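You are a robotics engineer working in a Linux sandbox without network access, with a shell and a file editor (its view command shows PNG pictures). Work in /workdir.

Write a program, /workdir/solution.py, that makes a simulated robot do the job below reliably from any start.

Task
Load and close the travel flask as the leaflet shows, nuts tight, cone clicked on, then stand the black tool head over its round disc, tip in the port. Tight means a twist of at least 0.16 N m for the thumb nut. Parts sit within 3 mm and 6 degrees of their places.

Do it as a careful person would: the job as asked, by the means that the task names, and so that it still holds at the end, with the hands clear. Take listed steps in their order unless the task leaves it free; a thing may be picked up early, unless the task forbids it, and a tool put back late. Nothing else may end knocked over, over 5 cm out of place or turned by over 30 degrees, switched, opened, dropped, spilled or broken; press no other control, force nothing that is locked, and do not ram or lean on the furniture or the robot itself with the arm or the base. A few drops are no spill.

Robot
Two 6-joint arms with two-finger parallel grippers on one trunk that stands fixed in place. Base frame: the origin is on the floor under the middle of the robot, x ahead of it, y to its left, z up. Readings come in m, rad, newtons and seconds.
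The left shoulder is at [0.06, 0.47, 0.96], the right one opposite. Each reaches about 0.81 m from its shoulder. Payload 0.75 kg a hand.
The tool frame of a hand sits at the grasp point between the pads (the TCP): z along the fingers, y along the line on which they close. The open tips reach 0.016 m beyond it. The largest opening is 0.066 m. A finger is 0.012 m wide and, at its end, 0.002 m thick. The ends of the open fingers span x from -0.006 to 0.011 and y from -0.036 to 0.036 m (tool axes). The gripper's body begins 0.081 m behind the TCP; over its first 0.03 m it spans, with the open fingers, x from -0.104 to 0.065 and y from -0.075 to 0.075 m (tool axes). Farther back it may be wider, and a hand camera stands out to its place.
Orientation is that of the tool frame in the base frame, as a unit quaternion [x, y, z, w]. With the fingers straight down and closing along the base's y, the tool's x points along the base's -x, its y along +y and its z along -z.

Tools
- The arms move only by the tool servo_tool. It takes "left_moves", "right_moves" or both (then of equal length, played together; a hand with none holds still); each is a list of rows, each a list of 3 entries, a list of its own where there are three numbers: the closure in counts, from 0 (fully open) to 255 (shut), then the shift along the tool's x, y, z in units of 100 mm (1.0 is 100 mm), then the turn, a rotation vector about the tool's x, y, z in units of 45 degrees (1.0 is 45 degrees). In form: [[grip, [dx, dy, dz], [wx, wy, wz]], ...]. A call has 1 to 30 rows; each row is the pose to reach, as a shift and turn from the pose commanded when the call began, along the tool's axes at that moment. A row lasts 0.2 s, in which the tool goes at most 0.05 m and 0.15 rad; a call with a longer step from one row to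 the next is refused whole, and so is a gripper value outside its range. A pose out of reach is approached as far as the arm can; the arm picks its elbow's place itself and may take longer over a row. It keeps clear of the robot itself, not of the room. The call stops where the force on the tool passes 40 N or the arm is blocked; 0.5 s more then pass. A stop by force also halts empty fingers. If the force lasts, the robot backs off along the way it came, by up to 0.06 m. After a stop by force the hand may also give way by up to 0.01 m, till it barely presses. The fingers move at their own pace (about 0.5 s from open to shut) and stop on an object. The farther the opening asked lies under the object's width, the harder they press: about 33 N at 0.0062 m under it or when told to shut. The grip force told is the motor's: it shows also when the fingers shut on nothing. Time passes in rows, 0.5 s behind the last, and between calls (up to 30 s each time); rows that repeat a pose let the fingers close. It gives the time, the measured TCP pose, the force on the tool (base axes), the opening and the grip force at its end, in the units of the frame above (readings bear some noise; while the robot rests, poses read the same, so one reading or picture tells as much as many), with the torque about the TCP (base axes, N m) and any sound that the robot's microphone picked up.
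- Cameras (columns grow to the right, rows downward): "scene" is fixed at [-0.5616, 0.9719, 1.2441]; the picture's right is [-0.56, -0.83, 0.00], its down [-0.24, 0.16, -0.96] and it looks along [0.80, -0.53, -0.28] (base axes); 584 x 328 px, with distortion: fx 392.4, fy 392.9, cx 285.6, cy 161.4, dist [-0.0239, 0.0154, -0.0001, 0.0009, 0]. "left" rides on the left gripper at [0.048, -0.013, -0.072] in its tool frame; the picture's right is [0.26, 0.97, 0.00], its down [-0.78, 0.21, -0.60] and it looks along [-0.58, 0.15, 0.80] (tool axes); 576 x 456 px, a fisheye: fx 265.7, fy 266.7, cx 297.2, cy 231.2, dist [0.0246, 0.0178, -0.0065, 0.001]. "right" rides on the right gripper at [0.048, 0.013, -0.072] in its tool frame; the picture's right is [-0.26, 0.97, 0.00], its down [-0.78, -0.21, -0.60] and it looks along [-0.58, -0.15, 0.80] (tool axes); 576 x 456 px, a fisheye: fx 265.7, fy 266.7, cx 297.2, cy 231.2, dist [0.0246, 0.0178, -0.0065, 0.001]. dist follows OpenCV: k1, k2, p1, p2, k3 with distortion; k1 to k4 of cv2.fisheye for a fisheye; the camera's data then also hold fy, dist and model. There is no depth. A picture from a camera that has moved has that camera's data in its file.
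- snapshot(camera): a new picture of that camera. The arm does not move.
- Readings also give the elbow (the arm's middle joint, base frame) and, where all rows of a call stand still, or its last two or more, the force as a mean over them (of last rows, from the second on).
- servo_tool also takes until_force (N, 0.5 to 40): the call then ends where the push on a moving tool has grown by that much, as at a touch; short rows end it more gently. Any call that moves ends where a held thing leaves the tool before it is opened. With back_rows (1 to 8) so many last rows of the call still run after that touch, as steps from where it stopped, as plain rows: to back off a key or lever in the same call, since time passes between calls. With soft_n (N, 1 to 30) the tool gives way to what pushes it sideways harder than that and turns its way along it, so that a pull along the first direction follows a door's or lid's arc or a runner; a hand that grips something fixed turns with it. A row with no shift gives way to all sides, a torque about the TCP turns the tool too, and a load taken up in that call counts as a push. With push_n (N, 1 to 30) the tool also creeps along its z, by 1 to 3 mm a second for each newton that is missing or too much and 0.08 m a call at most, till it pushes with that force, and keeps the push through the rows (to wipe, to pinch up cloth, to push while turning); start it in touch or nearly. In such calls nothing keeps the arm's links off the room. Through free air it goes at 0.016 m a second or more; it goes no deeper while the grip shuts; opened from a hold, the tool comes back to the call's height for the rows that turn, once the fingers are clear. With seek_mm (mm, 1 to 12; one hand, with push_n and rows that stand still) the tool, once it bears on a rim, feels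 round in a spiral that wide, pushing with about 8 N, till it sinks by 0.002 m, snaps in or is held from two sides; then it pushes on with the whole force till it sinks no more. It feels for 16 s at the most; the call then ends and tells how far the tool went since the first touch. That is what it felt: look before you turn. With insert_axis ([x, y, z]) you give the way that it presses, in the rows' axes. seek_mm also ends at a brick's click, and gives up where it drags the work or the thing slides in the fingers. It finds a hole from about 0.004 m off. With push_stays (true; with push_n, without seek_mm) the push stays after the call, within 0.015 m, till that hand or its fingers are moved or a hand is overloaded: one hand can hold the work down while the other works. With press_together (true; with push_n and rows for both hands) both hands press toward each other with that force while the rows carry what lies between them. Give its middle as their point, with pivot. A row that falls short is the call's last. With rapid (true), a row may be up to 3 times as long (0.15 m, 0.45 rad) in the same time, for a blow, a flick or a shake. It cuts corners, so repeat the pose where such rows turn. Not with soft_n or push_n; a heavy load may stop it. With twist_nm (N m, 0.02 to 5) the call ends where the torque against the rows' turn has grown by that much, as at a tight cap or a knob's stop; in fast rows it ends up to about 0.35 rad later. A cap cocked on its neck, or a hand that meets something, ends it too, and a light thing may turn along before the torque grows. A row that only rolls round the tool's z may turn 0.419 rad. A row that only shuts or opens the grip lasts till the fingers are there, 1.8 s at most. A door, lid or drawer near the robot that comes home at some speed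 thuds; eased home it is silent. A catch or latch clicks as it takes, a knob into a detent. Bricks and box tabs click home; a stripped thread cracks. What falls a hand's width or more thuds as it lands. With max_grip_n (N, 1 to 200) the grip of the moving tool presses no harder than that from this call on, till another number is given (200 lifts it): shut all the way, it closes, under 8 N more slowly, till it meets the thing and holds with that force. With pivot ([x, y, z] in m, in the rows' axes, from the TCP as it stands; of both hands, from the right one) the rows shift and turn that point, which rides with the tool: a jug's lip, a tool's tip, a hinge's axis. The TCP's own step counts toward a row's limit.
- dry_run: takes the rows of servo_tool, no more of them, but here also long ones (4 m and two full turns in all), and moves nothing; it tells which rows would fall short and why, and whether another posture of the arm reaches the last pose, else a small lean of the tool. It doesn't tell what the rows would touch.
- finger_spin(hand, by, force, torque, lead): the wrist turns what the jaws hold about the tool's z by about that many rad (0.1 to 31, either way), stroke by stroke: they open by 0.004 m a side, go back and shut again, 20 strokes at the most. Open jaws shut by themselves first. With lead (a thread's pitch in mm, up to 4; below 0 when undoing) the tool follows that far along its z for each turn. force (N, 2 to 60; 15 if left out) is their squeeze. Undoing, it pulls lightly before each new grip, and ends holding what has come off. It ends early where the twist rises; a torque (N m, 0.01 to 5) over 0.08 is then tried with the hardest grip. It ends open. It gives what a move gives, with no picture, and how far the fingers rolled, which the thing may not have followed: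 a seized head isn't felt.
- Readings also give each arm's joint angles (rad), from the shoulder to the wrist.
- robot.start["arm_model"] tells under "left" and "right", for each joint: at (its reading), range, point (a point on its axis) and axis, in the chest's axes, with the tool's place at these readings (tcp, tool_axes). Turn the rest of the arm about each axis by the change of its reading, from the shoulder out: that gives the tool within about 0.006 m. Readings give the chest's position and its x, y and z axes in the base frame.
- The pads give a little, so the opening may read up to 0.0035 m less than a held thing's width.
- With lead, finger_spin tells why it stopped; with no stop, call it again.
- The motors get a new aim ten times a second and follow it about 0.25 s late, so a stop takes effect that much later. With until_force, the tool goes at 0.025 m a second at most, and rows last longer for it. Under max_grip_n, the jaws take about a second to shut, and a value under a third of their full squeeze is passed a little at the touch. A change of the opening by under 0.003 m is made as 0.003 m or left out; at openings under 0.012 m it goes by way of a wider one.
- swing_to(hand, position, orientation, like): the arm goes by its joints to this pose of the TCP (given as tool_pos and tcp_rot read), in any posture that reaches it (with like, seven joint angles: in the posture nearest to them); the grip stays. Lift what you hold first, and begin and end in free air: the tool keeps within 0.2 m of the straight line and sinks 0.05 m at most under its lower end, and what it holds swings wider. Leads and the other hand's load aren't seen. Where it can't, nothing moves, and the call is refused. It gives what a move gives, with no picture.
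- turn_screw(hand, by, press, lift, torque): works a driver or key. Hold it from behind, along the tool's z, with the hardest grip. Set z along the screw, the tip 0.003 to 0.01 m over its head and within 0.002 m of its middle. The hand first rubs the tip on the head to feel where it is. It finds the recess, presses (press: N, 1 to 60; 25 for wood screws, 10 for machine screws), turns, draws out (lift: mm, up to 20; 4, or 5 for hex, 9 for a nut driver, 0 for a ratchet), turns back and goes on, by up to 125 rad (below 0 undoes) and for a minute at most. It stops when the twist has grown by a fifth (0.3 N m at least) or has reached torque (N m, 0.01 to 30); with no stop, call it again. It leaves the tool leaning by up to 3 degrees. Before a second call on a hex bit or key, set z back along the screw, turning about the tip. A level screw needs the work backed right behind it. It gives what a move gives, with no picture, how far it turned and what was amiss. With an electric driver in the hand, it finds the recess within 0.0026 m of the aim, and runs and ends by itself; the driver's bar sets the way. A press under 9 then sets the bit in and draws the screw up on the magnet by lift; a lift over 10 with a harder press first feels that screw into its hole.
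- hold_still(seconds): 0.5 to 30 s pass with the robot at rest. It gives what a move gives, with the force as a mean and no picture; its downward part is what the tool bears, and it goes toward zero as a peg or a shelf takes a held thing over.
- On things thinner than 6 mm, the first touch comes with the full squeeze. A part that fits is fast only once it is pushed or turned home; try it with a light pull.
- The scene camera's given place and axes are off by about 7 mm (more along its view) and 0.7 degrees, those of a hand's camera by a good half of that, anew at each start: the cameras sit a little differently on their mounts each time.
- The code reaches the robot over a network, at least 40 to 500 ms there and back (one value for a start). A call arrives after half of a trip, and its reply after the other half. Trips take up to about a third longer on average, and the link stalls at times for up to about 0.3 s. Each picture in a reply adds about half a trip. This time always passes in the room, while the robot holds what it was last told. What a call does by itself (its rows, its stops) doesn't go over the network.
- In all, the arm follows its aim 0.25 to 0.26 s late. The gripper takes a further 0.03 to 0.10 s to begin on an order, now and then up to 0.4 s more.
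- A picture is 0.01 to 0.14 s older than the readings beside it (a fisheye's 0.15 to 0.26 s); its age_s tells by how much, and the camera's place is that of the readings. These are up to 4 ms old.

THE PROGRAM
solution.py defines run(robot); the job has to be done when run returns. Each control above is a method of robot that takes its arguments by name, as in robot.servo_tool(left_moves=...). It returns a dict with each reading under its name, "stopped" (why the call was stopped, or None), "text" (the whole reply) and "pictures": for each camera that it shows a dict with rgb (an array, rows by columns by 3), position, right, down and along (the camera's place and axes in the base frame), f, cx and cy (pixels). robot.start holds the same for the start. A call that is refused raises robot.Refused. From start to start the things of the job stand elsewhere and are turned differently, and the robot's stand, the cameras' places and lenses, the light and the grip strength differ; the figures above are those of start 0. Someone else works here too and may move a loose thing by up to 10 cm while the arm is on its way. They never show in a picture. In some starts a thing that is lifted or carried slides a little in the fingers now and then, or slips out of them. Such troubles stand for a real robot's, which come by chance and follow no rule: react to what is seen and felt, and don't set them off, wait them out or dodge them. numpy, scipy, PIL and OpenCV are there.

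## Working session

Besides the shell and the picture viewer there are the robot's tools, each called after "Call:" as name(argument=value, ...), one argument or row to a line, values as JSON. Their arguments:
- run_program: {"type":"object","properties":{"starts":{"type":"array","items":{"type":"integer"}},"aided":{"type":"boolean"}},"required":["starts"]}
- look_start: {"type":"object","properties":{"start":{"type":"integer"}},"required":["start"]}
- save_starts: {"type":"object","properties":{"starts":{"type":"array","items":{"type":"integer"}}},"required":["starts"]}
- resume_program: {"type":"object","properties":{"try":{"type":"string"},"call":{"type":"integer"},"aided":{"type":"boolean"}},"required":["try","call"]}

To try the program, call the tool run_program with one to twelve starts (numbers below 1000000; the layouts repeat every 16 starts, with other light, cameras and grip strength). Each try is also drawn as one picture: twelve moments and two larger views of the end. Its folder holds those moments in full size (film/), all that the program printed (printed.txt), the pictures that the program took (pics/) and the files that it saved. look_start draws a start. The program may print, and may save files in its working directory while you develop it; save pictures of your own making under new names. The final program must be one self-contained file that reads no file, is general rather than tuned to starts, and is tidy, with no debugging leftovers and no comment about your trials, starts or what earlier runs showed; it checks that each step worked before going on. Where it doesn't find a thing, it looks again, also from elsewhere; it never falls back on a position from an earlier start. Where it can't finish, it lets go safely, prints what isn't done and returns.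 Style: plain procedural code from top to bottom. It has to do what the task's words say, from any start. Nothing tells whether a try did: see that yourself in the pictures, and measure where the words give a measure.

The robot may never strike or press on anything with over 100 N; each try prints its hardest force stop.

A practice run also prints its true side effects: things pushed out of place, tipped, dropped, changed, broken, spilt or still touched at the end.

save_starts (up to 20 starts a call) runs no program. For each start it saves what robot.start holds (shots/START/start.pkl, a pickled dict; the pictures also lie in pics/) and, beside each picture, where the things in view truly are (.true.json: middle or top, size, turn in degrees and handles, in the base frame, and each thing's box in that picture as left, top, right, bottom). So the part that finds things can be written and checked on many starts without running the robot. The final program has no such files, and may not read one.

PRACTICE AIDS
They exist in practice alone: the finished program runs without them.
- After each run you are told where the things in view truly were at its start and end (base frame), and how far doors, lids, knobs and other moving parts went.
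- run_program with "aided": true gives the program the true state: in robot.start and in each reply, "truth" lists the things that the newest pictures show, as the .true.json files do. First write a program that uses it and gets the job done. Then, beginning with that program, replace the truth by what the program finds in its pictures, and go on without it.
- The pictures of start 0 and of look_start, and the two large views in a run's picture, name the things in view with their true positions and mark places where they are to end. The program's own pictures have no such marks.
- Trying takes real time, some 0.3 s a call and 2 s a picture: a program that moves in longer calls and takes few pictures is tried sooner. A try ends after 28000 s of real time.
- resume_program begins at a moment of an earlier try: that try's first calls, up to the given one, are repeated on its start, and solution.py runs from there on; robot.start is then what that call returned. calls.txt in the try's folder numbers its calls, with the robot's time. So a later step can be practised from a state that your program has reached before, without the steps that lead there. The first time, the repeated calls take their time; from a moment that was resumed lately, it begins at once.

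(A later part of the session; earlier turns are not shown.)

```bash
cd /workdir; cat src/f_*.py src/g_*.py
```

```text
# ---------------------------------------------------------------- planning

LIFT, BACK_OFF, HOP_COST = 30 * MM, 45 * MM, 1.2
ROUND = turn(Z, np.arange(24) * 15 * DEG)
MARGINS = np.r_[np.tile(np.repeat(np.interp(FINGER[:, 0], (-0.05, 0.01), (4 * MM, 0.8 * MM)), 6), 2),
                np.full(len(PALM), 4 * MM)]


def pinch(height, beyond, pitch, skew=0, middle=PAD_MIDDLE):
    """The hand's pose on a turned part, gripping across its axis at a height, the tips so far beyond it.

    With a positive pitch the hand leans so that its camera is raised. With a skew the fingers turn
    the part as they close.
    """
    return shift(z=height) @ turn(Y, np.pi + pitch) @ turn(Z, skew) @ shift(-middle, 0, beyond - FINGER_TIP)


def pinch_over(height, lowest, pitch, **options):
    """The same, as deep as keeps the finger tips over the lowest height."""
    beyond = (height - lowest - 6.5 * MM * abs(np.sin(pitch))) / np.cos(pitch)
    return pinch(height, np.clip(beyond, 3 * MM, 11 * MM), pitch, **options)


def allow_grips(shape, width, room, grips, spins=ROUND):
    """Give a shape its grips, each a pose of the hand and a cost, and the turns that leave it alike."""
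    shape.width, shape.opening, shape.spins = width * MM, min(width * MM + room * MM, FULL_OPENING), spins
    shape.grips, shape.grip_costs = (np.array(column) for column in zip(*grips))


PITCHES = np.array([-52, -46, -40, -32, -24, -16, -8, 0, 8, 16, 24, 31, 37]) * DEG
# Grips from the side or from below, for parts that have fallen over.
SIDEWAYS = np.array([side * angle for angle in (64, 78, 92, 115, 140) for side in (-1, 1)]) * DEG
allow_grips(PUCK, 12.2, 14, [(pinch_over(37.5 * MM, 28 * MM, p), 0) for p in PITCHES]
            + [(pinch(37.5 * MM, 5 * MM, p), 1) for p in SIDEWAYS[:6]])
allow_grips(NUT, 24, 12, [(pinch_over(10.5 * MM, 4 * MM, p, middle=PAD_MIDDLE * (p != 0)), 0) for p in PITCHES]
            + [(pinch(10.5 * MM, 5 * MM if abs(p) < 2 else 1.5 * MM, p), 0.3) for p in SIDEWAYS])
allow_grips(DISC, 25.8, 14, [(pinch_over(16 * MM, 10.8 * MM, p), 0) for p in PITCHES])
allow_grips(CONE, 53.5, 13, [(pinch_over(8 * MM, 2.5 * MM, p), 0) for p in PITCHES]
            + [(pinch(2 * MM, 6 * MM, p), 1) for p in SIDEWAYS])
allow_grips(LID, 48.2, 16, [(turn(Z, a * DEG) @ shift(y=side * 72.6 * MM) @ pinch_over(5 * MM, 1 * MM, p * DEG), 0)
                            for side in (-1, 1) for a in (-32 * side, -48 * side) for p in (-15, 0, 15)], ROUND[::12])
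# The tool head is carried near its centre of mass. Out of reach for that, it is first dragged by its thin tip.
allow_grips(TOOL, 30, 11, [(pinch(z * MM, 9 * MM, side * p * DEG), ((130 - z) / 30) ** 2) for side in (-1, 1)
                           for z, p in ((112, 62), (117, 72), (122, 81), (124, 90), (124, 102), (124, 114))],
            turn(Z, np.arange(72) * 5 * DEG))
TOOL_TIP = Record(**{**vars(TOOL), "weight": 1, "balance": shift(z=28 * MM)})
allow_grips(TOOL_TIP, 9.6, 11, [(pinch(z * MM, 4.5 * MM, side * p * DEG), 0) for side in (-1, 1)
                                for z, p in ((28, 97), (28, 109), (24, 120))], TOOL.spins)


def room_at(points, without=()):
    """How far points are from the furniture and from all bodies but some parts."""
    low, high = points.reshape(-1, 3).min(0) - HALO / 2, points.reshape(-1, 3).max(0) + HALO / 2
    room = np.full(points.shape[:-1], HALO / 2)
    for corner, opposite in FURNITURE:
        if (corner < high).all() and (opposite > low).all():
            room = np.minimum(room, np.maximum(corner - points, points - opposite).max(-1))
    for shape, T in bodies(without):
        middle = (T @ shape.middle)[:3, 3]
        if length(middle - np.clip(middle, low, high)) < shape.size:
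            room = np.minimum(room, distance(shape, T, points))
    return room


def clearance(arm, q, opening, without=(), load=None):
    """How much room the arm has to spare in postures q; load are points of a carried thing."""
    tool = tool_pose(arm, q)
    hand = apply(tool, np.vstack([finger_points(opening).reshape(-1, 3), PALM]))
    elbow, wrist = ((arm.base @ nudge(arm.state[BASE]) @ T)[..., None, :3, 3] for T in links(q + arm.state[OFFSET])[:2])
    forearm = wrist + (elbow - wrist) * np.linspace(0, 0.8, 9)[:, None] - 22 * MM * UP
    palm = apply(forward(q), PALM) + arm.shoulder
    spare = np.min([(room_at(hand, without) - MARGINS).min(-1), room_at(forearm, without).min(-1) - 15 * MM,
                    np.maximum(palm[..., X] - PLATE_FRONT, palm[..., Z] - PLATE_TOP).min(-1) - 3 * MM], 0)
    return spare if load is None else np.minimum(spare, room_at(apply(tool, load), without).min(-1))


def posture_cost(arm, T, ease=0):
    """How awkward tool poses are: leaning, with a low camera, stretched or near a joint's end."""
    q = joints_for(arm, T)
    camera_height = unit(T[..., :3, :3] @ arm.mount[:3, 3])[..., 2]
    cost = (0.8 * (np.pi - lean(T)) ** 2 + 1.5 * ramp(camera_height, 0.75, -0.25) + 0.6 * ramp(q[..., 2], 0.85, 0.55)
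            + 0.4 * ramp(q[..., 4], 0.7, 0.3) + 0.08 * q[..., 3] ** 2 + 0.015 * q[..., 5] ** 2)
    return np.where(in_reach(q, ease), cost + 2 * ~in_reach(q), np.inf), q


def working_cost(arm, part, T, rise, eased=False):
    """The cost of taking or leaving a part with the hand at poses T; the part moves straight up by rise.

    Eased, the margins to the joints' ends and to other things may be used up.
    """
    ease, least = (0.05, -3.5 * MM) if eased else (0, 0)
    cost, q = posture_cost(arm, T, ease)
    cost[lean(T) < 95 * DEG] = np.inf
    for away in (shift(z=rise) @ T, T @ shift(z=-BACK_OFF)):
        beside = joints_for(arm, away)
        within = in_reach(beside, ease) | in_reach(beside + [0, 0, 0.08, 0, 0, 0], ease)
        cost[~within | (abs(beside - q).max(-1) > 0.7 + 3 * ease)] = np.inf
    fine = np.isfinite(cost)
    if fine.any():
        q = q[fine]
        spare = clearance(arm, q, part.shape.opening, [part])
        strain = (weight(q) + torques(q, forward(q)[:, :3, 3], -part.shape.weight * UP))[:, 1]
        cost[fine] += np.where(spare > least, 0.7 * np.maximum(1 - spare / (5 * MM), 0) ** 2, np.inf)
        cost[fine] += np.where(strain < SHOULDER_STRAIN[1] + 4 * ease, 3 * ramp(strain, *SHOULDER_STRAIN), np.inf)
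    return cost


def way_up(part, arm):
    """The shifts by which a part is lifted: out of the flask, out from under its collar, or toward the shoulder."""
    skin = apply(inverse(cell.flask) @ part.pose, part.shape.skin)
    out, low, middle = length(skin[:, :2]), skin[:, 2].min(), part.pose @ part.shape.balance
    if low > FLOOR / 2:
        return [shift(z=max(FLANGE + 10 * MM - low, LIFT))]
    if out.min() < FLASK.radius + 5 * MM:
        aside = shift(*unit((middle - cell.flask)[:2, 3]) * (FLASK.radius + 8 * MM - out.min()), 4 * MM)
    else:
        before_board = np.clip(middle[X, 3] - BOARD[1, X] - 30 * MM, 0, 45 * MM) * (part.shape is TOOL)
        aside = shift(*unit((arm.base - middle)[:2, 3]) * before_board, 12 * MM * (before_board > 0))
    return [aside, shift(z=LIFT) @ aside]


def grip_table(part, T, rise, eased=False, spins=None):
    """For a part at pose T, the cost of each arm, grip and spin."""
    poses = T @ (part.shape.spins if spins is None else spins) @ part.shape.grips[:, None]
    return np.array([working_cost(arm, part, poses, rise, eased) for arm in cell.arms]) + part.shape.grip_costs[:, None]


def free_spots(part, any_tilt=False):
    """Poses on the board in which a part can be put down for a new grip, each with a cost."""
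    shape, leaning = part.shape, lean(part.pose) / DEG
    spots, tilts = [], [tilt for tilt in shape.rests if any_tilt or shape is TOOL or leaning > max(55, tilt - 15)]
    if shape is not TOOL:
        points = level_grid(BOARD[0] + 14 * MM, (BOARD[1, 0], 0.3 if shape is LID else 0), 0, 0.03 if tilts else 0.015)
        spots = [frame(tipped(part.pose, UP)[:3, :3], point) for point in points.reshape(-1, 3)]
    for point in level_grid((-0.05, -0.29), (0.06, -0.15), 0, 0.045).reshape(-1, 3):
        axes = [(spin @ turn(Y, tilt * DEG))[:3, 2] for spin in ROUND[::3] for tilt in tilts]
        spots += [resting(shape, frame(tipped(part.pose, axis)[:3, :3]), point) for axis in axes]
    others, rated = bodies([part]) + PEGS, []
    for T in spots:
        skin = apply(T, shape.skin)
        beside_flask = length(skin[:, :2] - cell.flask[:2, 3]).min() - FLASK.radius - 3 * MM
        room = min(beside_flask, *(distance(*body, skin).min() for body in others))
        edge = min((skin[:, :2] - BOARD[0]).min(), (BOARD[1] - skin[:, :2]).min())
        if room > 7 * MM and edge > (-0.5 * shape.radius if shape.radius > 20 * MM and lean(T) < DEG else 0):
            rated.append((T, 0.6 * ramp(room, 22 * MM, 5 * MM) + 0.3 * ramp(edge, 10 * MM, -10 * MM)))
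    return rated


def take_table(part):
    """The cost of each arm, grip and spin for a part where it lies; grips like those that failed cost more."""
    rise, poses = way_up(part, cell.arms[0])[-1][2, 3], part.pose @ part.shape.spins @ part.shape.grips[:, None]
    table = grip_table(part, part.pose, rise)
    if not np.isfinite(table.min()) and part.shape is not TOOL:
        table = grip_table(part, part.pose, rise, eased=True)
    for side, T in part.failed_grips:
        unlike = length(gap(T, poses.reshape(-1, 4, 4)) * [30, 30, 30, 1, 1, 1])
        table[side] += 2 * ramp(unlike, 0.8, 0).reshape(poses.shape[:2])
    return table


def new_hop(part, table, side, kind, **more):
    """A grip of some kind for an arm, at its best spin in a table of costs."""
    return Record(side=side, kind=kind, grip=part.shape.spins[table[side, kind].argmin()] @ part.shape.grips[kind], **more)


def plan(part, goal):
    """The next hop of the cheapest way to a goal: arm, hand pose, and where the part goes."""
    take = take_table(part)
    put = grip_table(part, goal.pose, goal.rise).min(-1) * goal.weight + goal.grip_costs
    ways = [(take.min(-1) + put, goal.pose)]
    if ways[0][0].min() > take.min() + put.min() + HOP_COST or not np.isfinite(ways[0][0].min()):
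        spots, spins = free_spots(part), part.shape.spins[::len(part.shape.spins) // 25 + 1]
        tables = np.array([grip_table(part, T, LIFT, spins=spins).min(-1) + cost for T, cost in spots])
        tables = tables.reshape((-1,) + put.shape)
        onward = np.minimum(put, (tables + (tables + put).min((1, 2), keepdims=True)).min(0, initial=np.inf) + HOP_COST)
        ways += [(take.min(-1) + table + (table + onward).min() + HOP_COST, T) for table, (T, _) in zip(tables, spots)]
    costs, place = min(ways, key=lambda way: way[0].min())
    if not np.isfinite(costs.min()):
        return None
    return new_hop(part, take, *np.unravel_index(costs.argmin(), costs.shape), place=place, last=place is goal.pose,
                   cost=costs.min())


def plan_drag(tool, arm, hand):
    """How to bring the tool head nearest to an arm that holds up its tip: a swing about its head, and then a pull."""
    head = shift(*apply(tool.pose, [[0, 0, 152 * MM]])[0])
    level = tipped(frame(tool.pose[:3, :3]), tool.pose[:3, Z] * [1, 1, 0.2])
    skin = apply(shift(z=2 * MM) @ head @ level @ shift(z=-152 * MM), TOOL.skin)
    best = np.inf, np.eye(4), np.eye(4)
    for swung in head @ turn(Z, np.arange(-45, 46, 7.5) * DEG) @ inverse(head):
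        for pull in np.arange(10) * 10 * MM:
            pulled = swung @ shift(*-pull * tool.pose[:2, Z])
            ahead = apply(swung @ shift(*-(pull + 8 * MM) * tool.pose[:2, Z]), skin)
            if (room_at(ahead, [tool]).min() < 1 * MM
                    or np.isinf(working_cost(arm, tool, (pulled @ hand)[None], 0, eased=True)[0])):
                break
            far = length((pulled @ tool.pose @ TOOL.balance - arm.base)[:2, 3])
            best = min(best, (far, swung, pulled), key=lambda option: option[0])
    note("drag", tool, f"{best[0]:.3f} {gap(np.eye(4), best[1])[5] / DEG:.0f} to {(best[2] @ tool.pose @ TOOL.balance)[:3, 3] * 1000}")
    return best[1:]
# ---------------------------------------------------------------- moving

FAST, SLOW, CREEP, ROWS = 28 * MM, 9 * MM, 2 * MM, 30
SHOULDER, ROLL = np.eye(6)[[1, 5]]
PARKED = np.array([0, -0.3, 1.55, 0, 1.75, 0])


def order(name, **arguments):
    reply = getattr(cell.robot, name)(**arguments)
    take_readings(reply)
    cell.sounds += [line for line in reply["text"].splitlines() if line.startswith("heard:")]
    return reply


def sag(arm, q):
    """How far the joints give way under the weight of the arm and of what it holds."""
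    if not arm.part:
        return SAG * weight(q)
    middle = (forward(q) @ arm.part.in_hand @ arm.part.shape.balance)[:3, 3]
    return SAG * (weight(q) + torques(q, middle, -arm.part.shape.weight * UP))


def slack(sagged):
    return SLACK + LOADED_SLACK * abs(sagged)


def lose_aim(arm):
    """The robot has changed the commanded pose by itself, so it can only be guessed."""
    arm.aim, arm.aim_known = arm.q - sag(arm, arm.q), False


def holds(arm, shape):
    return -5 * MM < arm.opening - shape.width < 3 * MM


def play(arm, aims, **options):
    """Command a row of joint aims. Tells whether the robot stopped on the way."""
    for some in np.split(aims, np.arange(ROWS, len(aims), ROWS)):
        steps = gap(forward(arm.aim), forward(some))
        if length(steps[:, :5]).max() < 1e-9:
            steps[:, 5] = np.unwrap(steps[:, 5])
        steps = np.round(steps / np.repeat([0.1, 45 * DEG], 3), 6)
        rows = [[arm.grip, step[:3].tolist(), step[3:].tolist()] for step in steps]
        reply = order("servo_tool", **{arm.name + "_moves": rows}, **options)
        stopped = reply["stopped"] or "out of reach" in reply["text"]
        arm.aim = some[-1]
        if stopped or "push_n" in options:
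            lose_aim(arm)
        if reply["stopped"]:
            cell.flask_still = False
        if arm.part and not holds(arm, arm.part.shape):
            raise Lost(f"the {arm.part.name} slipped out of the fingers")
        if stopped:
            return True
    return False


def roll(arm, angle, step, **options):
    """Turn only the wrist's last joint, so far a row. Tells whether the robot stopped on the way."""
    angles = np.r_[np.linspace(0, angle, int(abs(angle) / step) + 2)[1:], angle, angle]
    return play(arm, arm.aim + ROLL * angles[:, None], **options)


def densely(vias, count=24):
    vias = np.array(vias)
    return np.vstack([np.linspace(a, b, count, endpoint=False) for a, b in zip(vias, vias[1:])] + [vias[-1]])


def rows_needed(path, pace):
    """How many rows each step of a path through postures takes at a pace."""
    steps = gap(forward(path[:-1]), forward(path[1:]))
    return np.maximum(length(steps[:, :3]) / pace, length(steps[:, 3:]) / min(0.1, 9 * pace))


def move(arm, vias, pace=FAST, **options):
    """Go through joint readings, so far a row. Each joint is led by as much as friction holds it back."""
    path = densely([arm.q, *vias])
    effort = np.r_[0, np.cumsum(rows_needed(path, pace))]
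    share = np.linspace(0, 1, int(1.2 * effort[-1]) + 3)[1:]
    share = share - 0.2 * np.sin(2 * np.pi * share) / (2 * np.pi)
    sagged = sag(arm, arm.q)
    lead = np.clip((arm.aim - arm.q + sagged) / slack(sagged), -1, 1)
    expected, aims = arm.q, []
    for q in np.stack([np.interp(share * effort[-1], effort, column) for column in path.T], 1):
        moves, sagged = abs(q - expected) > 0.6e-3, sag(arm, q)
        lead = np.where(moves, np.sign(q - expected), lead)
        expected = np.where(moves, q, expected)
        aims.append(expected - sagged + lead * slack(sagged))
    catch_up = np.linspace(arm.aim, aims[0], int(rows_needed(np.array([arm.aim, aims[0]]), 40 * MM)[0] / 1.2) + 2)
    return play(arm, np.array([*catch_up[1:-1], *aims, *aims[-1:] * 3]), **options)


def glide(arm, *poses, pace=SLOW, **options):
    """Move the tool along straight lines through poses."""
    poses = [tool_pose(arm), *poses]
    way = np.vstack([between(A, B, np.arange(1, 6) / 5) for A, B in zip(poses, poses[1:])])
    return move(arm, joints_for(arm, way), pace, **options)


def steer(arm, T, tolerance, point=np.eye(4), tries=6):
    """Correct the tool's pose till a point of the hand is where it would be at pose T."""
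    for attempt in range(tries + 1):
        goal = joints_for(arm, T)
        wrist_off = abs(goal - arm.q)[3:] > [0.012, 0.012, 0.008]
        goal[3:] = np.where(wrist_off, goal[3:], arm.q[3:])
        for _ in range(2):
            near = tool_pose(arm, goal + np.r_[np.zeros((1, 6)), 1e-5 * np.eye(6)[:3]]) @ point
            goal[:3] += np.linalg.solve((near[1:, :3, 3] - near[0, :3, 3]).T / 1e-5, (T @ point - near[0])[:3, 3])
        miss = (tool_pose(arm) @ point - T @ point)[:3, 3]
        if attempt == tries or (length(miss * [1, 1, 0.5]) < tolerance and not wrist_off.any()):
            return length(miss[:2])
        move(arm, [goal], SLOW)


def set_opening(arm, opening):
    grip = int(np.clip(255 * (1 - opening / FULL_OPENING), 0, 255))
    if grip != arm.grip:
        arm.grip = grip
        play(arm, np.array([arm.aim] * 3))


def ways_between(start, goal):
    """Ways to a posture, the lowest first: up at the shoulder, across and down again; then random detours."""
    lifts = [(a, b) for a in np.arange(7) * 0.07 for b in np.arange(7) * 0.07]
    for first, second in sorted(lifts, key=lambda lift: sum(lift) + 0.3 * max(lift)):
        yield [start - first * SHOULDER, goal - second * SHOULDER, goal]
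    rng = np.random.default_rng(0)
    for scatter in np.linspace(0.3, 1.2, 80):
        first, second, third = rng.uniform(0, 0.35, 3)
        detour = (start + goal) / 2 - second * SHOULDER + rng.normal(0, [0.15, 0.2, 0.3, 0.7, 0.5, 0.9]) * scatter
        yield [start - first * SHOULDER, np.clip(detour, LOWEST, HIGHEST), goal - third * SHOULDER, goal]


def route(arm, goal, room):
    """The first way to a posture that keeps so much room round arm and load, or else the best one."""
    part, best = arm.part, None
    load = apply(part.in_hand, part.shape.skin) if part else None
    for vias in ways_between(arm.q, goal):
        path = np.vstack([np.linspace(a, b, int(length((b - a) * [25, 20, 15, 6, 8, 5])) + 2)
                          for a, b in zip([arm.q] + vias, vias)])
        spare = clearance(arm, path, arm.opening, [part], load)
        tips = tool_pose(arm, path)[:, :3, 3]
        from_ends = length(tips - tips[0]), length(tips - tips[-1])
        wanted = np.minimum(np.minimum(spare[0] + 0.3 * from_ends[0], spare[-1] + 0.3 * from_ends[1]), room)
        lack = max((wanted - spare).max(), (min(tips[0, 2], tips[-1, 2], 70 * MM) - tips[:, 2]).max())
        if best is None or lack < best[0]:
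            best = lack, vias
        if lack < 2 * MM:
            break
    if best[0] > 2 * MM or len(best[1]) > 3:
        note("route", part, f"lack {best[0] * 1000:.1f} vias {len(best[1])}")
    return best[1]


def swing(arm, q):
    """Go to a posture by the robot's own way, after which the commanded pose is known."""
    aim = q - sag(arm, q)
    T = frame(position=arm.shoulder) @ forward(aim)
    try:
        stopped = order("swing_to", hand=arm.name, position=T[:3, 3].tolist(),
                        orientation=Rotation.from_matrix(T[:3, :3]).as_quat().tolist(),
                        like=np.insert(aim * arm.signs, 2, 0).tolist())["stopped"]
    except cell.robot.Refused:
        return
    arm.aim, arm.aim_known = aim, not stopped


def go(arm, q):
    """Take an arm to a posture through free air; if it is stopped, it rises and takes a wider way."""
    for room in (14 * MM, 20 * MM, 24 * MM):
        if not arm.aim_known:
            swing(arm, arm.q)
        move(arm, route(arm, q, room))
        if length(gap(forward(q), forward(arm.q)) * [1, 1, 1, 0.1, 0.1, 0.1]) < 20 * MM:
            return
        note("not arrived", arm.part, gap(forward(q), forward(arm.q)))
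        move(arm, [arm.q - 0.08 * SHOULDER], SLOW)
    raise Trouble(f"the {arm.name} arm does not get through")


def park(arm):
    if not arm.parked:
        go(arm, PARKED)
        arm.parked = True


def travel(arm, T):
    """Take a hand to a pose through free air, with the other one out of the way."""
    for other in cell.arms:
        if other is not arm:
            park(other)
    arm.parked = False
    go(arm, joints_for(arm, T))
```

```bash
cd /workdir; cat src/h_*.py src/i_*.py
```

```text
# ---------------------------------------------------------------- looking

def snap(arm):
    order("hold_still", seconds=0.5)
    return new_view(arm, cell.robot.snapshot(camera=arm.name)["pictures"][arm.name])


def look(arm):
    arm.view = snap(arm)
    localise(arm.view)
    balance_colours(arm.view)
    return arm.view


def viewpoint(arm, point, away, unlike=()):
    """A hand pose that shows a point from so far beyond the finger tips, and its cost."""
    poses = (shift(*point) @ ROUND[:, None] @ turn(Y, np.pi + np.arange(-50, 51, 10) * DEG)
             @ shift(0, 0, -away - FINGER_TIP)).reshape(-1, 4, 4)
    cost, q = posture_cost(arm, poses)
    fine = np.isfinite(cost)
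    if fine.any():
        cost[fine] += np.where(clearance(arm, q[fine], FULL_OPENING) > 14 * MM, 0, np.inf)
    cost += np.where(poses[:, 2, 3] > 75 * MM, 0.1 * length(q - arm.q), np.inf)
    eyes = (poses @ arm.mount)[:, :3, 3]
    for view in unlike:
        cost += 2 * ramp(length(eyes - view.camera[:3, 3]), 90 * MM, 0)
    return poses[cost.argmin()], cost.min()


def look_at(point, away, unlike=(), arms=None):
    """Look at a point with whichever free hand sees it best."""
    options = [(*viewpoint(arm, point, away, unlike), arm) for arm in arms or cell.arms if not arm.part]
    T, cost, arm = min(options, key=lambda option: option[1] + 0.3 * option[2].parked)
    if not np.isfinite(cost):
        return None
    travel(arm, T)
    set_opening(arm, FULL_OPENING)
    return look(arm)


def find_flask():
    """Find the flask roughly with the left hand's camera and set the frame of the work there."""
    arm = cell.arms[0]
    view = new_view(arm, cell.robot.start["pictures"][arm.name])
    for x, y in ((0.3, 0.15), (0.34, 0.3), (0.32, 0), (0.42, 0.15), (0, 0)):
        point, strength = spot_flask(view)
        if strength > 0.24:
            for each in cell.arms:
                each.base = frame(position=each.shoulder - point)
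            return
        if x:
            swing(arm, backward(shift(*([x, y, 1.07] - arm.shoulder)) @ turn(Y, 172 * DEG)))
            view = snap(arm)
    raise Trouble("the flask was not found")


def calibrate(arm):
    """Learn how a hand's camera sits, against the light board, and then where the arm stands."""
    views = []
    for attempt in range(4):
        travel(arm, viewpoint(arm, (0, (0.22 + 0.03 * attempt) * arm.side, 0), 0.16, views)[0])
        for opening in (30 * MM, FULL_OPENING):
            set_opening(arm, opening)
            views.append(snap(arm))
        if calibrate_mount(arm, views):
            flask = look_at((-0.03, (0.06 + 0.03 * attempt) * arm.side, 0.05), 0.16, arms=[arm])
            if flask and flask.support > 0.55 and localise(views[-1]):
                balance_colours(views[-1])
                return [flask, views[-1]]
        arm.state, arm.doubt, arm.looked_from = np.zeros(30), np.diag(DOUBT ** 2), None
    raise Trouble(f"the {arm.name} hand's camera does not find the board")


def believable(found):
    return found is not None and found.support > 0.45 and found.colour > 0.15 and found.score > 0.85


def settle(part, views, found):
    """Fit a part on the bench again, moved along the line of sight till it rests there."""
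    T, shape = found.pose, part.shape
    if T[2, 3] > 25 * MM:
        return found
    level = lean(T) < (10 if shape is NUT else 7) * DEG
    T = tipped(T, UP) if level else T
    sight = (T @ shape.middle - views[0].camera)[:3, 3]
    for _ in range(2):
        skin = apply(T, shape.skin)
        T = shift(*sight / -sight[2] * np.clip((skin[:, 2] - ground(skin)).min(), -5 * MM, 5 * MM)) @ T
    rested = fit_part(part, views, T, (1, 1, 0.5) if level else 0.5, (0.05, 0.05, 0.3) if level else (2, 2, 0.1))
    return rested if rested.score > found.score - (0.25 if level else 0.1) else found


def refit(part, views):
    """Fit a part near its known place, and tell whether it is still there."""
    views = [prospect(view, part) for view in views]
    found = fit_part(part, views, part.pose, 3, (part.shape.wobble / 2,) * 2 + (0.1,))
    found = settle(part, views, found)
    if part.shape is LID:
        found.pose = turn_lid(views, found.pose)
    note("refit", part, found)
    if believable(found):
        part.pose = found.pose
    return believable(found)


def search(part, views=()):
    """Find a part that is not where it was: close by, in the pictures at hand, then from place to place."""
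    known, views = part.pose, list(views)
    points = [(x, y, 0) for y in (-0.2, -0.36, 0.2, 0, -0.5) for x in (-0.08, 0.12)]
    if known is not None:
        near = (known @ part.shape.middle)[:3, 3] * [1, 1, 0]
        points = [near, near] + sorted(points, key=lambda point: length(point - near))
    for attempt, point in enumerate(points + [None]):
        close_by, fits = known is not None and attempt < 3, []
        if views and close_by:
            part.pose = known
            seen = [prospect(view, part) for view in views]
            fits.append(settle(part, seen, best_fit(part, seen, [known] * 10, 6, (10, 10, 0.1))))
            fits[0].score -= 0.2
        part.pose = None
        if views:
            fits.append(detect(part, views[-4:], *((near[:2] - 0.14, near[:2] + 0.14) if close_by else BENCH_TOP)))
        found = max(filter(believable, fits), key=lambda each: each.score, default=None)
        note("search", part, found or fits and fits[-1])
        if found:
            part.pose = found.pose
            return
        view = point is not None and look_at(point, 0.15, views)
        if view and view.localised:
            views.append(view)
    raise Trouble(f"the {part.name} was not found")


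def others_moved(view, but):
    """Whether a picture shows that other loose parts have been moved; their new places are kept."""
    moved = False
    for part in cell.parts:
        if part is but or part.pose is None or part.seated or length((part.pose - view.camera)[:3, 3]) > 0.25:
            continue
        seen, known = prospect(view, part), part.pose
        if (visible(view, apply(known, part.shape.skin), seen.others).mean() > 0.8
                and colour_match(seen, part.shape, known)[0] < 0.15 and not refit(part, [view])):
            part.pose = None
            found = detect(part, [view], known[:2, 3] - 0.13, known[:2, 3] + 0.13)
            note("search other", part, found)
            part.pose = found.pose if believable(found) else known
            moved |= length((part.pose - known)[:2, 3]) > 10 * MM
    return moved


def slide_flask(slide):
    """Move the flask's known place, and with it all that it carries."""
    cell.flask = slide @ cell.flask
    for part in cell.parts:
        if part.seated:
            part.pose = slide @ part.pose


def follow_flask():
    """Find the flask again by its rims and by what it carries, since it may have slid on the board."""
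    cell.flask_still, views = False, []
    riders = bodies([part for part in cell.parts if not part.seated])
    rings = [(RING, cell.flask @ part.seat) for part in cell.parts if part.shape is PUCK and not part.seated]

    def edges(T, view):
        slide = T @ inverse(cell.flask)
        seen = Record(**{**vars(view), "camera": inverse(slide) @ view.camera})
        curve = np.vstack([flask_edges(seen.camera[:3, 3])] + [outline(*ring, seen.camera[:3, 3]) for ring in rings])
        return apply_to_curve(slide, curve[visible(seen, curve[:, :3], riders)])

    for doubt in (3, 8, 16):
        views.append(look_at((cell.flask @ shift(z=FLANGE))[:3, 3], 0.13, views))
        if views[-1] is None:
            break
        found = max((fit(edges, views[-1:], cell.flask, spread((doubt, doubt, 0.5), (0.1, 0.1, doubt)), seed=seed)
                     for seed in range(doubt)), key=lambda each: each.support)
        note("flask", None, f"{gap(np.eye(4), found.pose) * [1e3, 1e3, 1e3, 57, 57, 57]} sup {found.support:.2f} n {found.count}")
        if found.support > 0.5:
            slide_flask(cell.flask @ nudge(gap(cell.flask, found.pose) * [1, 1, 0, 0, 0, 1]) @ inverse(cell.flask))
            cell.flask_still = True
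            return
    raise Trouble("the flask was lost from sight")


def turn_lid(views, T):
    """The lid's pose T, turned so that its holes lie on dark spots if the pictures show any."""
    angles = np.arange(0, 180, 0.25) * DEG
    spots = np.vstack([circle(r * MM, LID_TOP, 8, y=y)[:, :3] for y in (-STUD_OFFSET, STUD_OFFSET) for r in (1.8, 5)])
    points, darkness = apply(T @ turn(Z, angles), spots), 0
    for view in views:
        pixels = project(view, points)
        shade = sample(view.image, pixels).mean(-1).reshape(-1, 2, 2, 8)
        seen = visible(view, points.reshape(-1, 3), view.others).reshape(-1, 2, 16).all(-1)
        darkness = darkness + (seen * np.maximum(shade[:, :, 1].min(-1) - shade[:, :, 0].mean(-1), 0)).sum(1)
    return T @ turn(Z, (angles[darkness.argmax()] + np.pi / 2) % np.pi - np.pi / 2) if darkness.max() > 0.06 else T


def find_ring(view, colour):
    """The pose of the flask's ring of a colour; None if the picture does not show it."""
    seats = turn(Z, np.arange(180) * 2 * DEG) @ shift(RING_OFFSET, 0, FLOOR)
    points = apply(seats, circle(27.2 * MM, 7.2 * MM, 40)[:, :3])
    seen = visible(view, points.reshape(-1, 3), bodies()).reshape(points.shape[:2])
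    match = (sample(likeness(view, colour), project(view, points)) * seen).sum(1) / (seen.sum(1) + 5)
    if match.max() < 0.35:
        return None
    ring = Record(shape=RING, colour=colour, pose=None)
    return fit_part(ring, [prospect(view, ring)], seats[match.argmax()], (1, 1, 0.1), 0.1).pose


def survey():
    """Look over the board with both hands and find all parts."""
    left, right = cell.arms
    views = calibrate(left)
    for part in cell.parts:
        if part.shape is PUCK:
            part.seat = find_ring(views[0], part.colour)
    views += calibrate(right)
    for point in ((0.15, -0.19, 0), (0.05, -0.36, 0), (-0.1, -0.38, 0), (-0.11, -0.24, 0)):
        views.append(look_at(point, 0.15, arms=[right]))
    views = [view for view in views if view and view.localised]
    for part in cell.parts:
        found = detect(part, views)
        if believable(found):
            part.pose = found.pose
    for part in cell.parts:
        if part.pose is None:
            search(part)
    for part in cell.parts:
        if part.shape is PUCK and part.seat is None:
            raise Trouble(f"the ring for the {part.name} was not found")
# ---------------------------------------------------------------- taking and placing

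def squeeze(arm):
    arm.grip = 255
    play(arm, np.array([arm.aim] * 4))


def drop_from_hand(arm):
    """Note that a hand no longer holds its part."""
    part = arm.part
    part.pose, part.arm, arm.part = pose_of(part), None, None


def measure_in_hand(arm):
    """Look at the held part, and keep how it sits between the fingers, where it may have slid or swung."""
    part = arm.part
    views, tool = [prospect(look(arm), part)], tool_pose(arm)
    shifts, turns = np.array(part.shape.play)
    found = fit_part(part, views, tool @ part.gripped, shifts, turns)
    swings = np.zeros(3) if believable(found) else np.r_[np.zeros(8), np.arange(-100, 101, 10) * DEG]
    pads = shift(PAD_MIDDLE, 0, 8 * MM)
    slid = best_fit(part, views, tool @ pads @ turn(Y, swings) @ inverse(pads) @ part.gripped,
                    3 * shifts + [0, 0, 1.5 * len(swings) ** 0.5], 2.5 * turns)
    note("in hand", part, found)
    if slid.score > found.score + 0.12 and slid.support > max(found.support + 0.05, 0.4):
        found, part.gripped = slid, inverse(tool) @ slid.pose
        note("SLID", part, found)
    if found.support > 0.4:
        part.in_hand = inverse(tool) @ found.pose


def retreat(arm):
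    glide(arm, tool_pose(arm) @ shift(z=-BACK_OFF), pace=FAST / 2)


def reach_for(part, hop):
    """Bring the open fingers round a part, looking on the way. Tells whether all went as planned."""
    arm, planned = cell.arms[hop.side], part.pose
    set_opening(arm, part.shape.opening)
    travel(arm, part.pose @ hop.grip @ shift(z=-BACK_OFF))
    for away in (14 * MM, 0):
        view = look(arm)
        if not refit(part, [view]):
            search(part, [view])
            return False
        if length(gap(planned, part.pose) * [1, 1, 1, 0.04, 0.04, 0]) > 7 * MM or (away and others_moved(view, part)):
            return False
        glide(arm, part.pose @ hop.grip @ shift(z=-away))
    steer(arm, part.pose @ hop.grip, 1.3 * MM, tries=2)
    return True


def grasp(part, hop):
    """Grip a part as planned. Tells whether the fingers have it."""
    arm = cell.arms[hop.side]
    if not reach_for(part, hop):
        return False
    miss = gap(part.pose @ hop.grip, tool_pose(arm))
    note("grip", part, miss)
    if length(miss[:3]) < 4.5 * MM:
        squeeze(arm)
        if holds(arm, part.shape):
            return True
    part.failed_grips.append((hop.side, part.pose @ hop.grip))
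    set_opening(arm, part.shape.opening)
    retreat(arm)
    return False


def take(part, hop):
    """Grip a part as planned and lift it. Tells whether the hand has it."""
    if not grasp(part, hop):
        return False
    arm = cell.arms[hop.side]
    start, steps = tool_pose(arm), way_up(part, arm)
    part.in_hand = inverse(start) @ part.pose
    part.in_hand[Y, 3] = inverse(hop.grip)[Y, 3]
    if part.shape is not LID:
        part.in_hand = tipped(part.in_hand, unit(part.in_hand[:3, Z] * [1, 0, 1]))
        part.in_hand = part.in_hand @ turn(Z, np.arctan2(-part.in_hand[Y, X], part.in_hand[Y, Y]))
    part.gripped, part.arm, arm.part = part.in_hand, arm, part
    glide(arm, *(step @ start for step in steps))
    risen = (tool_pose(arm) - start)[Z, 3]
    note("risen", part, f"{risen * 1000:.0f} of {steps[-1][Z, 3] * 1000:.0f}")
    if risen < steps[-1][Z, 3] - 18 * MM:
        glide(arm, shift(z=-risen) @ tool_pose(arm))
        part.failed_grips.append((hop.side, start))
        let_go(arm)
        return False
    measure_in_hand(arm)
    return True


def drag_closer(tool):
    """Drag the tool head toward an arm by its tip, while its heavy end stays on the bench."""
    table = take_table(tool)
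    if not np.isfinite(table.min()):
        raise Trouble(f"no hand reaches the {tool.name}")
    hop = new_hop(tool, table, *np.unravel_index(table.argmin(), table.shape)[:2])
    arm = cell.arms[hop.side]
    if not grasp(tool, hop):
        return
    start = shift(z=11 * MM) @ tool_pose(arm)
    swung, pulled = plan_drag(tool, arm, start)
    glide(arm, start, between(start, swung @ start, 0.5), swung @ start, pulled @ start)
    tool.pose = resting(TOOL, frame((pulled @ tool.pose)[:3, :3]), (pulled @ tool.pose @ TOOL.middle)[:2, 3])
    glide(arm, tool.pose @ hop.grip, pace=CREEP)
    set_opening(arm, tool.shape.opening)
    retreat(arm)


def best_turn(part, T, rise):
    """The turn of pose T in which the hand can best leave the part that it holds; None if there is none."""
    poses = T @ part.shape.spins
    cost = working_cost(part.arm, part, poses @ inverse(part.in_hand), rise, eased=True)
    return poses[cost.argmin()] if np.isfinite(cost.min()) else None


def hover(part, place, height):
    """Bring a held part over its place, looking and correcting till it hangs there."""
    arm = part.arm
    for attempt in range(3):
        glide(arm, shift(z=height) @ place @ inverse(part.in_hand))
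        measure_in_hand(arm)
        miss = (pose_of(part) - place)[:2, 3]
        note("hover", part, miss)
        if length(miss) < 1 * MM:
            break


def let_go(arm):
    shape = arm.part.shape
    drop_from_hand(arm)
    set_opening(arm, shape.opening)
    retreat(arm)


def height_over(part, place):
    return pose_of(part)[2, 3] - place[2, 3]


def sink(part, place):
    """Lower a held part into its place, a little at a time, till it is there or meets something."""
    start = height_over(part, place)
    for height in np.linspace(start, -1.5 * MM, int(abs(start) / (12 * MM)) + 2)[1:]:
        glide(part.arm, shift(z=height) @ place @ inverse(part.in_hand), pace=CREEP)
        if height_over(part, place) > height + 4 * MM:
            break
    note("sunk", part, gap(place, pose_of(part)))
    note("force", part, part.arm.force / 1000)


def feel_for_hole(arm):
    play(arm, np.array([arm.aim] * 3), push_n=6, seek_mm=4, insert_axis=(-tool_pose(arm)[Z, :3]).tolist())


def insert(part, place, depth):
    """Lower a held part into a seat that is so deep. Tells whether it went in."""
    for attempt in range(4):
        hover(part, place, depth + 3 * MM)
        sink(part, place)
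        if height_over(part, place) > 2.5 * MM and attempt:
            feel_for_hole(part.arm)
            note("sought", part, gap(place, pose_of(part)))
        if height_over(part, place) < (2.5 * MM if attempt < 2 else min(0.6 * depth, 5 * MM)):
            return True
    glide(part.arm, shift(z=depth + 15 * MM) @ place @ inverse(part.in_hand))
    return False


def lies_at(shape, T, place):
    off = gap(place @ shape.middle, T @ shape.middle)
    return length(off[:3]) < 3 * MM and length(off[3:5]) < 6 * DEG


def sits_in(part, place, view):
    """Whether a picture shows a part in its place."""
    found = fit_part(part, [prospect(view, part)], place, 1.5, (2, 2, 0.1))
    note("refit", part, found)
    fine = found.support > 0.4 and found.colour > 0.15 and lies_at(part.shape, found.pose, place)
    if fine:
        part.pose = frame(place[:3, :3], (*(found.pose @ part.shape.middle)[:2, 3], place[2, 3]))
    return fine


def carry(part, T, rise):
    """Take a held part to above a pose, turned to suit the hand. Gives that turn; None if the grip allows none."""
    for _ in range(3):
        place, before = best_turn(part, T, rise), part.in_hand
        if place is None:
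            return None
        travel(part.arm, shift(z=rise) @ place @ inverse(before))
        measure_in_hand(part.arm)
        if length(gap(before, part.in_hand) * [1, 1, 1, 0.06, 0.06, 0]) < 12 * MM:
            return place
    return None


def set_down(part, wished):
    """Put a held part down on the board, as near to a wished pose as is free."""
    arm, tried = part.arm, []
    for _ in range(5):
        spots = sorted(free_spots(part, any_tilt=True), key=lambda spot: (
            spot[1] + length(gap(wished, spot[0]) * [30, 30, 0, 3, 3, 0]) + 2 * max(lean(spot[0]) - lean(wished), 0)))
        spot = next((T for T, _ in spots if all(length((T - other)[:2, 3]) > 20 * MM for other in tried)
                     and best_turn(part, T, LIFT) is not None), None)
        if spot is None:
            break
        place = carry(part, spot, LIFT)
        if place is None or others_moved(arm.view, part):
            continue
        glide(arm, shift(z=5 * MM) @ place @ inverse(part.in_hand))
        sink(part, place)
        if height_over(part, place) < 5 * MM:
            return let_go(arm)
        tried.append(spot)
        glide(arm, shift(z=LIFT) @ tool_pose(arm))
        measure_in_hand(arm)
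    raise Trouble(f"there is no room to put the {part.name} down")


def fetch(part, goal):
    """Bring a part to above its goal, setting it down between grips if need be. Gives the turn of the goal to use."""
    for _ in range(12):
        hop = plan(part, goal)
        if hop is None and part.shape is TOOL:
            part.shape = TOOL_TIP
            drag_closer(part)
            part.shape = TOOL
            continue
        if hop is None:
            raise Trouble(f"no hand can bring the {part.name} to its place")
        note("plan", part, f"{hop.side} last {hop.last} cost {hop.cost:.2f} to {hop.place[:3, 3] * 1000} {lean(hop.place) / DEG:.0f} lean {180 - lean(part.pose @ hop.grip) / DEG:.0f}")
        if not take(part, hop):
            continue
        if hop.last:
            place = carry(part, goal.pose, goal.rise)
            if place is not None:
                return place
            goal.grip_costs[hop.side, hop.kind] += 2
        set_down(part, part.pose if hop.last else hop.place)
    raise Trouble(f"the {part.name} could not be gripped")
```

```bash
cd /workdir; cat src/j_*.py src/k_*.py; cat exp.py | head -150
```

```text
# ---------------------------------------------------------------- screwing and pressing

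# The twist that shows a nut to have reached the lid, and those asked of it in turn to call it tight.
SEATED_TWIST, TIGHT_TWISTS = 0.1, (0.18, 0.18, 0.17, 0.16, 0.16)
# So far a nut is sure to run free on its thread, and so far it is turned at most.
FREE_RUN, LONGEST_RUN = 5.6 * 2 * np.pi, 9 * 2 * np.pi


def plan_stroke(nut):
    """The best clockwise stroke round a nut: arm, the hand's pose on the nut at its start, and its angle."""
    step, best = 5 * DEG, None
    for arm in cell.arms:
        for pitch, grip in zip(PITCHES, NUT.grips):
            grips = turn(Z, -step * np.arange(144)) @ grip
            fine = np.isfinite(working_cost(arm, nut, nut.pose @ grips, 0))
            fine[1:] &= abs(np.diff(joints_for(arm, nut.pose @ grips), axis=0)).max(1) < 3 * step
            edges = np.flatnonzero(np.diff(np.r_[0, fine, 0]))
            for first, end in edges.reshape(-1, 2):
                angle = min((end - first - 4) * step, (325 if pitch == 0 else 115) * DEG)
                worth = angle / (0.25 + abs(pitch)) - 0.1 * (pitch < 0)
                if angle > 30 * DEG and (best is None or worth > best.worth):
                    best = Record(arm=arm, grip=grips[first + 2], angle=angle, upright=pitch == 0, worth=worth)
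    if best is None:
        raise Trouble(f"no hand can turn the {nut.name}")
    return best


def twist(nut, stroke, angle, **options):
    """Turn the hand clockwise about a nut, all in one call. Tells whether the robot stopped it."""
    arm = stroke.arm
    if stroke.upright:
        return roll(arm, angle, max(angle / 27, 0.02), **options)
    tool = tool_pose(arm)
    axis = shift(*apply(tool, apply(inverse(tool) @ nut.pose, [[0, 0, 10 * MM]]) * [1, 0, 1])[0])
    way = axis @ turn(Z, np.linspace(0, -angle, 20)[1:]) @ inverse(axis) @ tool
    return move(arm, joints_for(arm, way), max(angle / 20, 0.02) / 9, **options)


def follow_nut(nut, view):
    """Fit a nut on its stud, and let the flask's known place follow it."""
    views = [prospect(view, nut)]
    found = fit_part(nut, views, nut.pose, (2.5, 2.5, 2), 0.05)
    if not believable(found):
        found = best_fit(nut, views, [nut.pose] * 10, (5, 5, 2), 0.05)
    note("refit", nut, found)
    if found.support > 0.3 and found.colour > 0.3:
        slide_flask(shift(*(found.pose - nut.pose)[:2, 3]))


def grip_nut(nut, stroke, look_first):
    """Open the fingers, go back to the start of the stroke and grip the nut again. Tells whether they have it."""
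    arm = stroke.arm
    set_opening(arm, NUT.opening + 6 * MM)
    start = nut.pose @ stroke.grip
    if stroke.upright:
        roll(arm, joints_for(arm, start)[5] - arm.q[5], 0.38)
    else:
        turned = np.arctan2(*start[1::-1, Y]) - np.arctan2(*tool_pose(arm)[1::-1, Y])
        way = turn(Z, np.linspace(0.2 - (turned + 0.2) % (2 * np.pi), 0, 20)[1:])
        move(arm, joints_for(arm, nut.pose @ way @ stroke.grip))
    if look_first:
        follow_nut(nut, look(arm))
    steer(arm, nut.pose @ stroke.grip, 1.2 * MM, tries=2)
    squeeze(arm)
    return holds(arm, NUT)


def make_strokes(nut, stroke):
    """Turn a nut stroke by stroke, the last ones slowly. Tells whether the wrist felt it tight."""
    for count in range(int(LONGEST_RUN / min(stroke.angle, 120 * DEG))):
        if not grip_nut(nut, stroke, stroke.upright or count % 3 == 0):
            return False
        angle = min(stroke.angle, max(FREE_RUN - nut.turned, 150 * DEG))
        stopped = twist(nut, stroke, angle, twist_nm=SEATED_TWIST)
        note("twisted", nut, stopped)
        nut.turned += angle
        if stopped and nut.turned > FREE_RUN / 2:
            if not grip_nut(nut, stroke, True):
                return False
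            tight = twist(nut, stroke, 0.5, twist_nm=TIGHT_TWISTS[nut.tests])
            note("twisted", nut, tight)
            nut.tests += 1
            if tight or nut.tests == len(TIGHT_TWISTS):
                twist(nut, stroke, 0.15)
                return tight
        if nut.turned > LONGEST_RUN:
            break
    return False


def screw_down(nut, seat):
    """Screw a nut that sits on its stud down to a seat, given in the flask's frame, till it is tight."""
    nut.turned = 0
    for _ in range(3):
        nut.pose, nut.tests = shift(*(cell.flask @ seat)[:3, 3]), 0
        stroke = plan_stroke(nut)
        note("stroke", nut, f"{stroke.arm.name} {stroke.angle / DEG:.0f} lean {180 - lean(stroke.grip) / DEG:.0f}")
        set_opening(stroke.arm, NUT.opening + 6 * MM)
        travel(stroke.arm, nut.pose @ stroke.grip @ shift(z=-BACK_OFF))
        follow_nut(nut, look(stroke.arm))
        glide(stroke.arm, nut.pose @ stroke.grip)
        cell.flask_still = False
        tight = make_strokes(nut, stroke)
        set_opening(stroke.arm, NUT.opening + 6 * MM)
        follow_nut(nut, look(stroke.arm))
        down = sits_in(nut, nut.pose, stroke.arm.view)
        retreat(stroke.arm)
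        nut.pose = cell.flask @ seat
        follow_flask()
        if tight and down:
            return
    raise Trouble(f"the {nut.name} does not get tight")


def press(arm, force):
    """Push straight down with the finger tips, with about so many newtons, and ease off again."""
    tips = (forward(arm.q) @ shift(PAD_MIDDLE, 0, FINGER_TIP))[:3, 3]
    push, sagged = SAG * torques(arm.q, tips, -force * UP), sag(arm, arm.q)
    rest = arm.q - sagged
    lead = push + slack(sagged - push) * np.clip(push / 0.002, -1, 1)
    play(arm, rest + lead * np.minimum(np.arange(1, 19) / 15, 1)[:, None])
    note("pressed", None, f"{arm.force} {tool_pose(arm)[:3, 3] * 1000}")
    play(arm, np.linspace(arm.aim, rest, 6))


def click_on(cone):
    """Press on the cone's top with the finger tips, ever harder, till it is heard to snap home."""
    poses = (cone.pose @ shift(z=CONE.height) @ ROUND[:, None] @ turn(Y, np.pi + PITCHES)
             @ shift(-PAD_MIDDLE, 0, -FINGER_TIP)).reshape(-1, 4, 4)
    costs = np.array([working_cost(arm, cone, poses, LIFT) for arm in cell.arms])
    if not np.isfinite(costs.min()):
        raise Trouble("no hand can press on the cone")
    side, best = np.unravel_index(costs.argmin(), costs.shape)
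    arm, T, snapped = cell.arms[side], poses[best], False
    set_opening(arm, 25 * MM)
    travel(arm, shift(z=LIFT) @ T)
    for force in (28, 34, 40, 46):
        look(arm)
        glide(arm, shift(z=5 * MM) @ T)
        steer(arm, shift(z=5 * MM) @ T, 1.5 * MM, tries=2)
        glide(arm, T, pace=CREEP)
        press(arm, force)
        glide(arm, shift(z=15 * MM) @ T)
        snapped = any(word in sound for sound in cell.sounds for word in ("snap", "click"))
        if snapped:
            break
    retreat(arm)
    if not snapped:
        raise Trouble("the cone does not click on")
# ---------------------------------------------------------------- the job

def set_up(robot):
    cell.robot, cell.flask, cell.flask_still, cell.sounds = robot, np.eye(4), True, []
    cell.arms = [new_arm("left", 1), new_arm("right", -1)]
    cell.parts = [Record(name=name, shape=shape, colour=colour, pose=None, arm=None, seated=False, failed_grips=[])
                  for name, shape, colour in (
        ("lid", LID, "white"), ("disc", DISC, "white"), ("teal puck", PUCK, "teal"), ("purple puck", PUCK, "purple"),
        ("orange puck", PUCK, "orange"), ("tool head", TOOL, "black"), ("cone", CONE, "black"),
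        ("first nut", NUT, "brass"), ("second nut", NUT, "brass"))]
    take_readings(robot.start)
    for arm in cell.arms:
        lose_aim(arm)


def new_goal(part, pose, rise, depth, weight=2, grip_costs=0):
    """A part's place, the height from which it is lowered there, and how deep its seat is."""
    return Record(pose=pose, rise=rise, depth=depth, weight=weight,
                  grip_costs=np.zeros((len(cell.arms), len(part.shape.grips))) + grip_costs)


def recover(part):
    """Get the hand out of the way after a part has slipped from it, and find the part."""
    arm = part.arm
    drop_from_hand(arm)
    set_opening(arm, part.shape.opening)
    retreat(arm)
    search(part, [look(arm)])


def put_in(part, *place_and_way):
    """Bring a part to its place on the flask, till a picture shows it there."""
    goal = new_goal(part, *place_and_way)
    on_flask = inverse(cell.flask) @ goal.pose
    for _ in range(6):
        try:
            if not cell.flask_still:
                follow_flask()
            goal.pose = cell.flask @ on_flask
            place = fetch(part, goal)
            arm = part.arm
            if not insert(part, place, goal.depth):
                set_down(part, part.pose)
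                cell.flask_still = False
                continue
            let_go(arm)
            if not sits_in(part, place, look(arm)):
                search(part, [arm.view])
                if not lies_at(part.shape, part.pose, place):
                    continue
            part.seated = True
            return
        except Lost:
            recover(part)
    raise Trouble(f"the {part.name} does not go into its place")


def load_puck(puck):
    put_in(puck, cell.flask @ puck.seat, 62 * MM, 8 * MM)


def lay_lid(lid):
    put_in(lid, cell.flask @ shift(z=FLANGE), 40 * MM, 26 * MM)


def fasten_nut(nut, side):
    stud = shift(0, side * STUD_OFFSET, STUD_TOP)
    put_in(nut, cell.flask @ stud @ shift(z=-6 * MM), 26 * MM, 6 * MM, 4, 3 * (lean(NUT.grips) < 179 * DEG))
    screw_down(nut, shift(0, side * STUD_OFFSET, FLANGE + LID_TOP + 0.7 * MM))


def lay_disc(disc, lid):
    put_in(disc, lid.pose @ shift(z=RECESS), 35 * MM, LID_TOP - RECESS)


def fasten_cone(cone, disc):
    cell.sounds.clear()
    put_in(cone, disc.pose @ shift(z=DISC_TOP + 1 * MM), 30 * MM, 11 * MM)
    click_on(cone)


def stand_tool(tool, cone):
    put_in(tool, cone.pose @ shift(z=CONE.height - 46 * MM), 70 * MM, 45 * MM, 1, 2 * TOOL.grip_costs)


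def steps():
    lid, disc, teal, purple, orange, tool, cone, first_nut, second_nut = cell.parts
    return [("find the flask", find_flask), ("find the parts", survey),
            ("load the teal puck", load_puck, teal), ("load the purple puck", load_puck, purple),
            ("load the orange puck", load_puck, orange), ("lay the lid on", lay_lid, lid),
            ("tighten the first nut", fasten_nut, first_nut, 1),
            ("tighten the second nut", fasten_nut, second_nut, -1),
            ("lay the disc in", lay_disc, disc, lid), ("click the cone on", fasten_cone, cone, disc),
            ("stand the tool head in the port", stand_tool, tool, cone)]


def clear_hands():
    """Put down what a hand still holds, and take both hands away from the work."""
    for arm in cell.arms:
        try:
            if arm.part:
                set_down(arm.part, arm.part.pose)
        except (Trouble, Lost):
            drop_from_hand(arm)
        if not arm.parked:
            if arm.grip == 255:
                set_opening(arm, arm.opening + 12 * MM)
            park(arm)


def run(robot):
    set_up(robot)
    to_do = steps()
    try:
        while to_do:
            _, step, *arguments = to_do[0]
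            step(*arguments)
            to_do.pop(0)
    except (Trouble, Lost, robot.Refused) as trouble:
        print(f"Stopped: {trouble}. Not done: {', '.join(name for name, *_ in to_do)}.")
    clear_hands()
from dev import *
import sol
ORIG=getattr(sol,'_orig',None) or (sol.steps,sol.set_up); sol._orig=ORIG
def run(robot):
    steps0,set_up0=ORIG
    def set_up(robot):
        if robot.start['clock']>1:
            f=open('/workdir/RESUME').read().split(); restore(f'/workdir/runs/{f[0]}/ck/{f[1]}.pkl'); cell.robot=robot
        else: set_up0(robot); cell.done=0
    def wrap(i,name,step):
        def f(*a):
            try: step(*a)
            except Exception as e: log('FAILED',name,repr(e),[x.name for x in traceback.extract_tb(e.__traceback__)][1:]); raise
            cell.done=i+1; checkpoint(name)
            if i==1:
                for p in cell.parts: log('  ',p.name,describe(p.pose),truth_of(p))
            if i==10: log('ALL DONE'); print('ALL DONE')
        return f
    sol.set_up=set_up
    sol.steps=lambda:[(name,wrap(i,name,step),*a) for i,(name,step,*a) in enumerate(steps0())][cell.done:]
    sol.run(robot)
```

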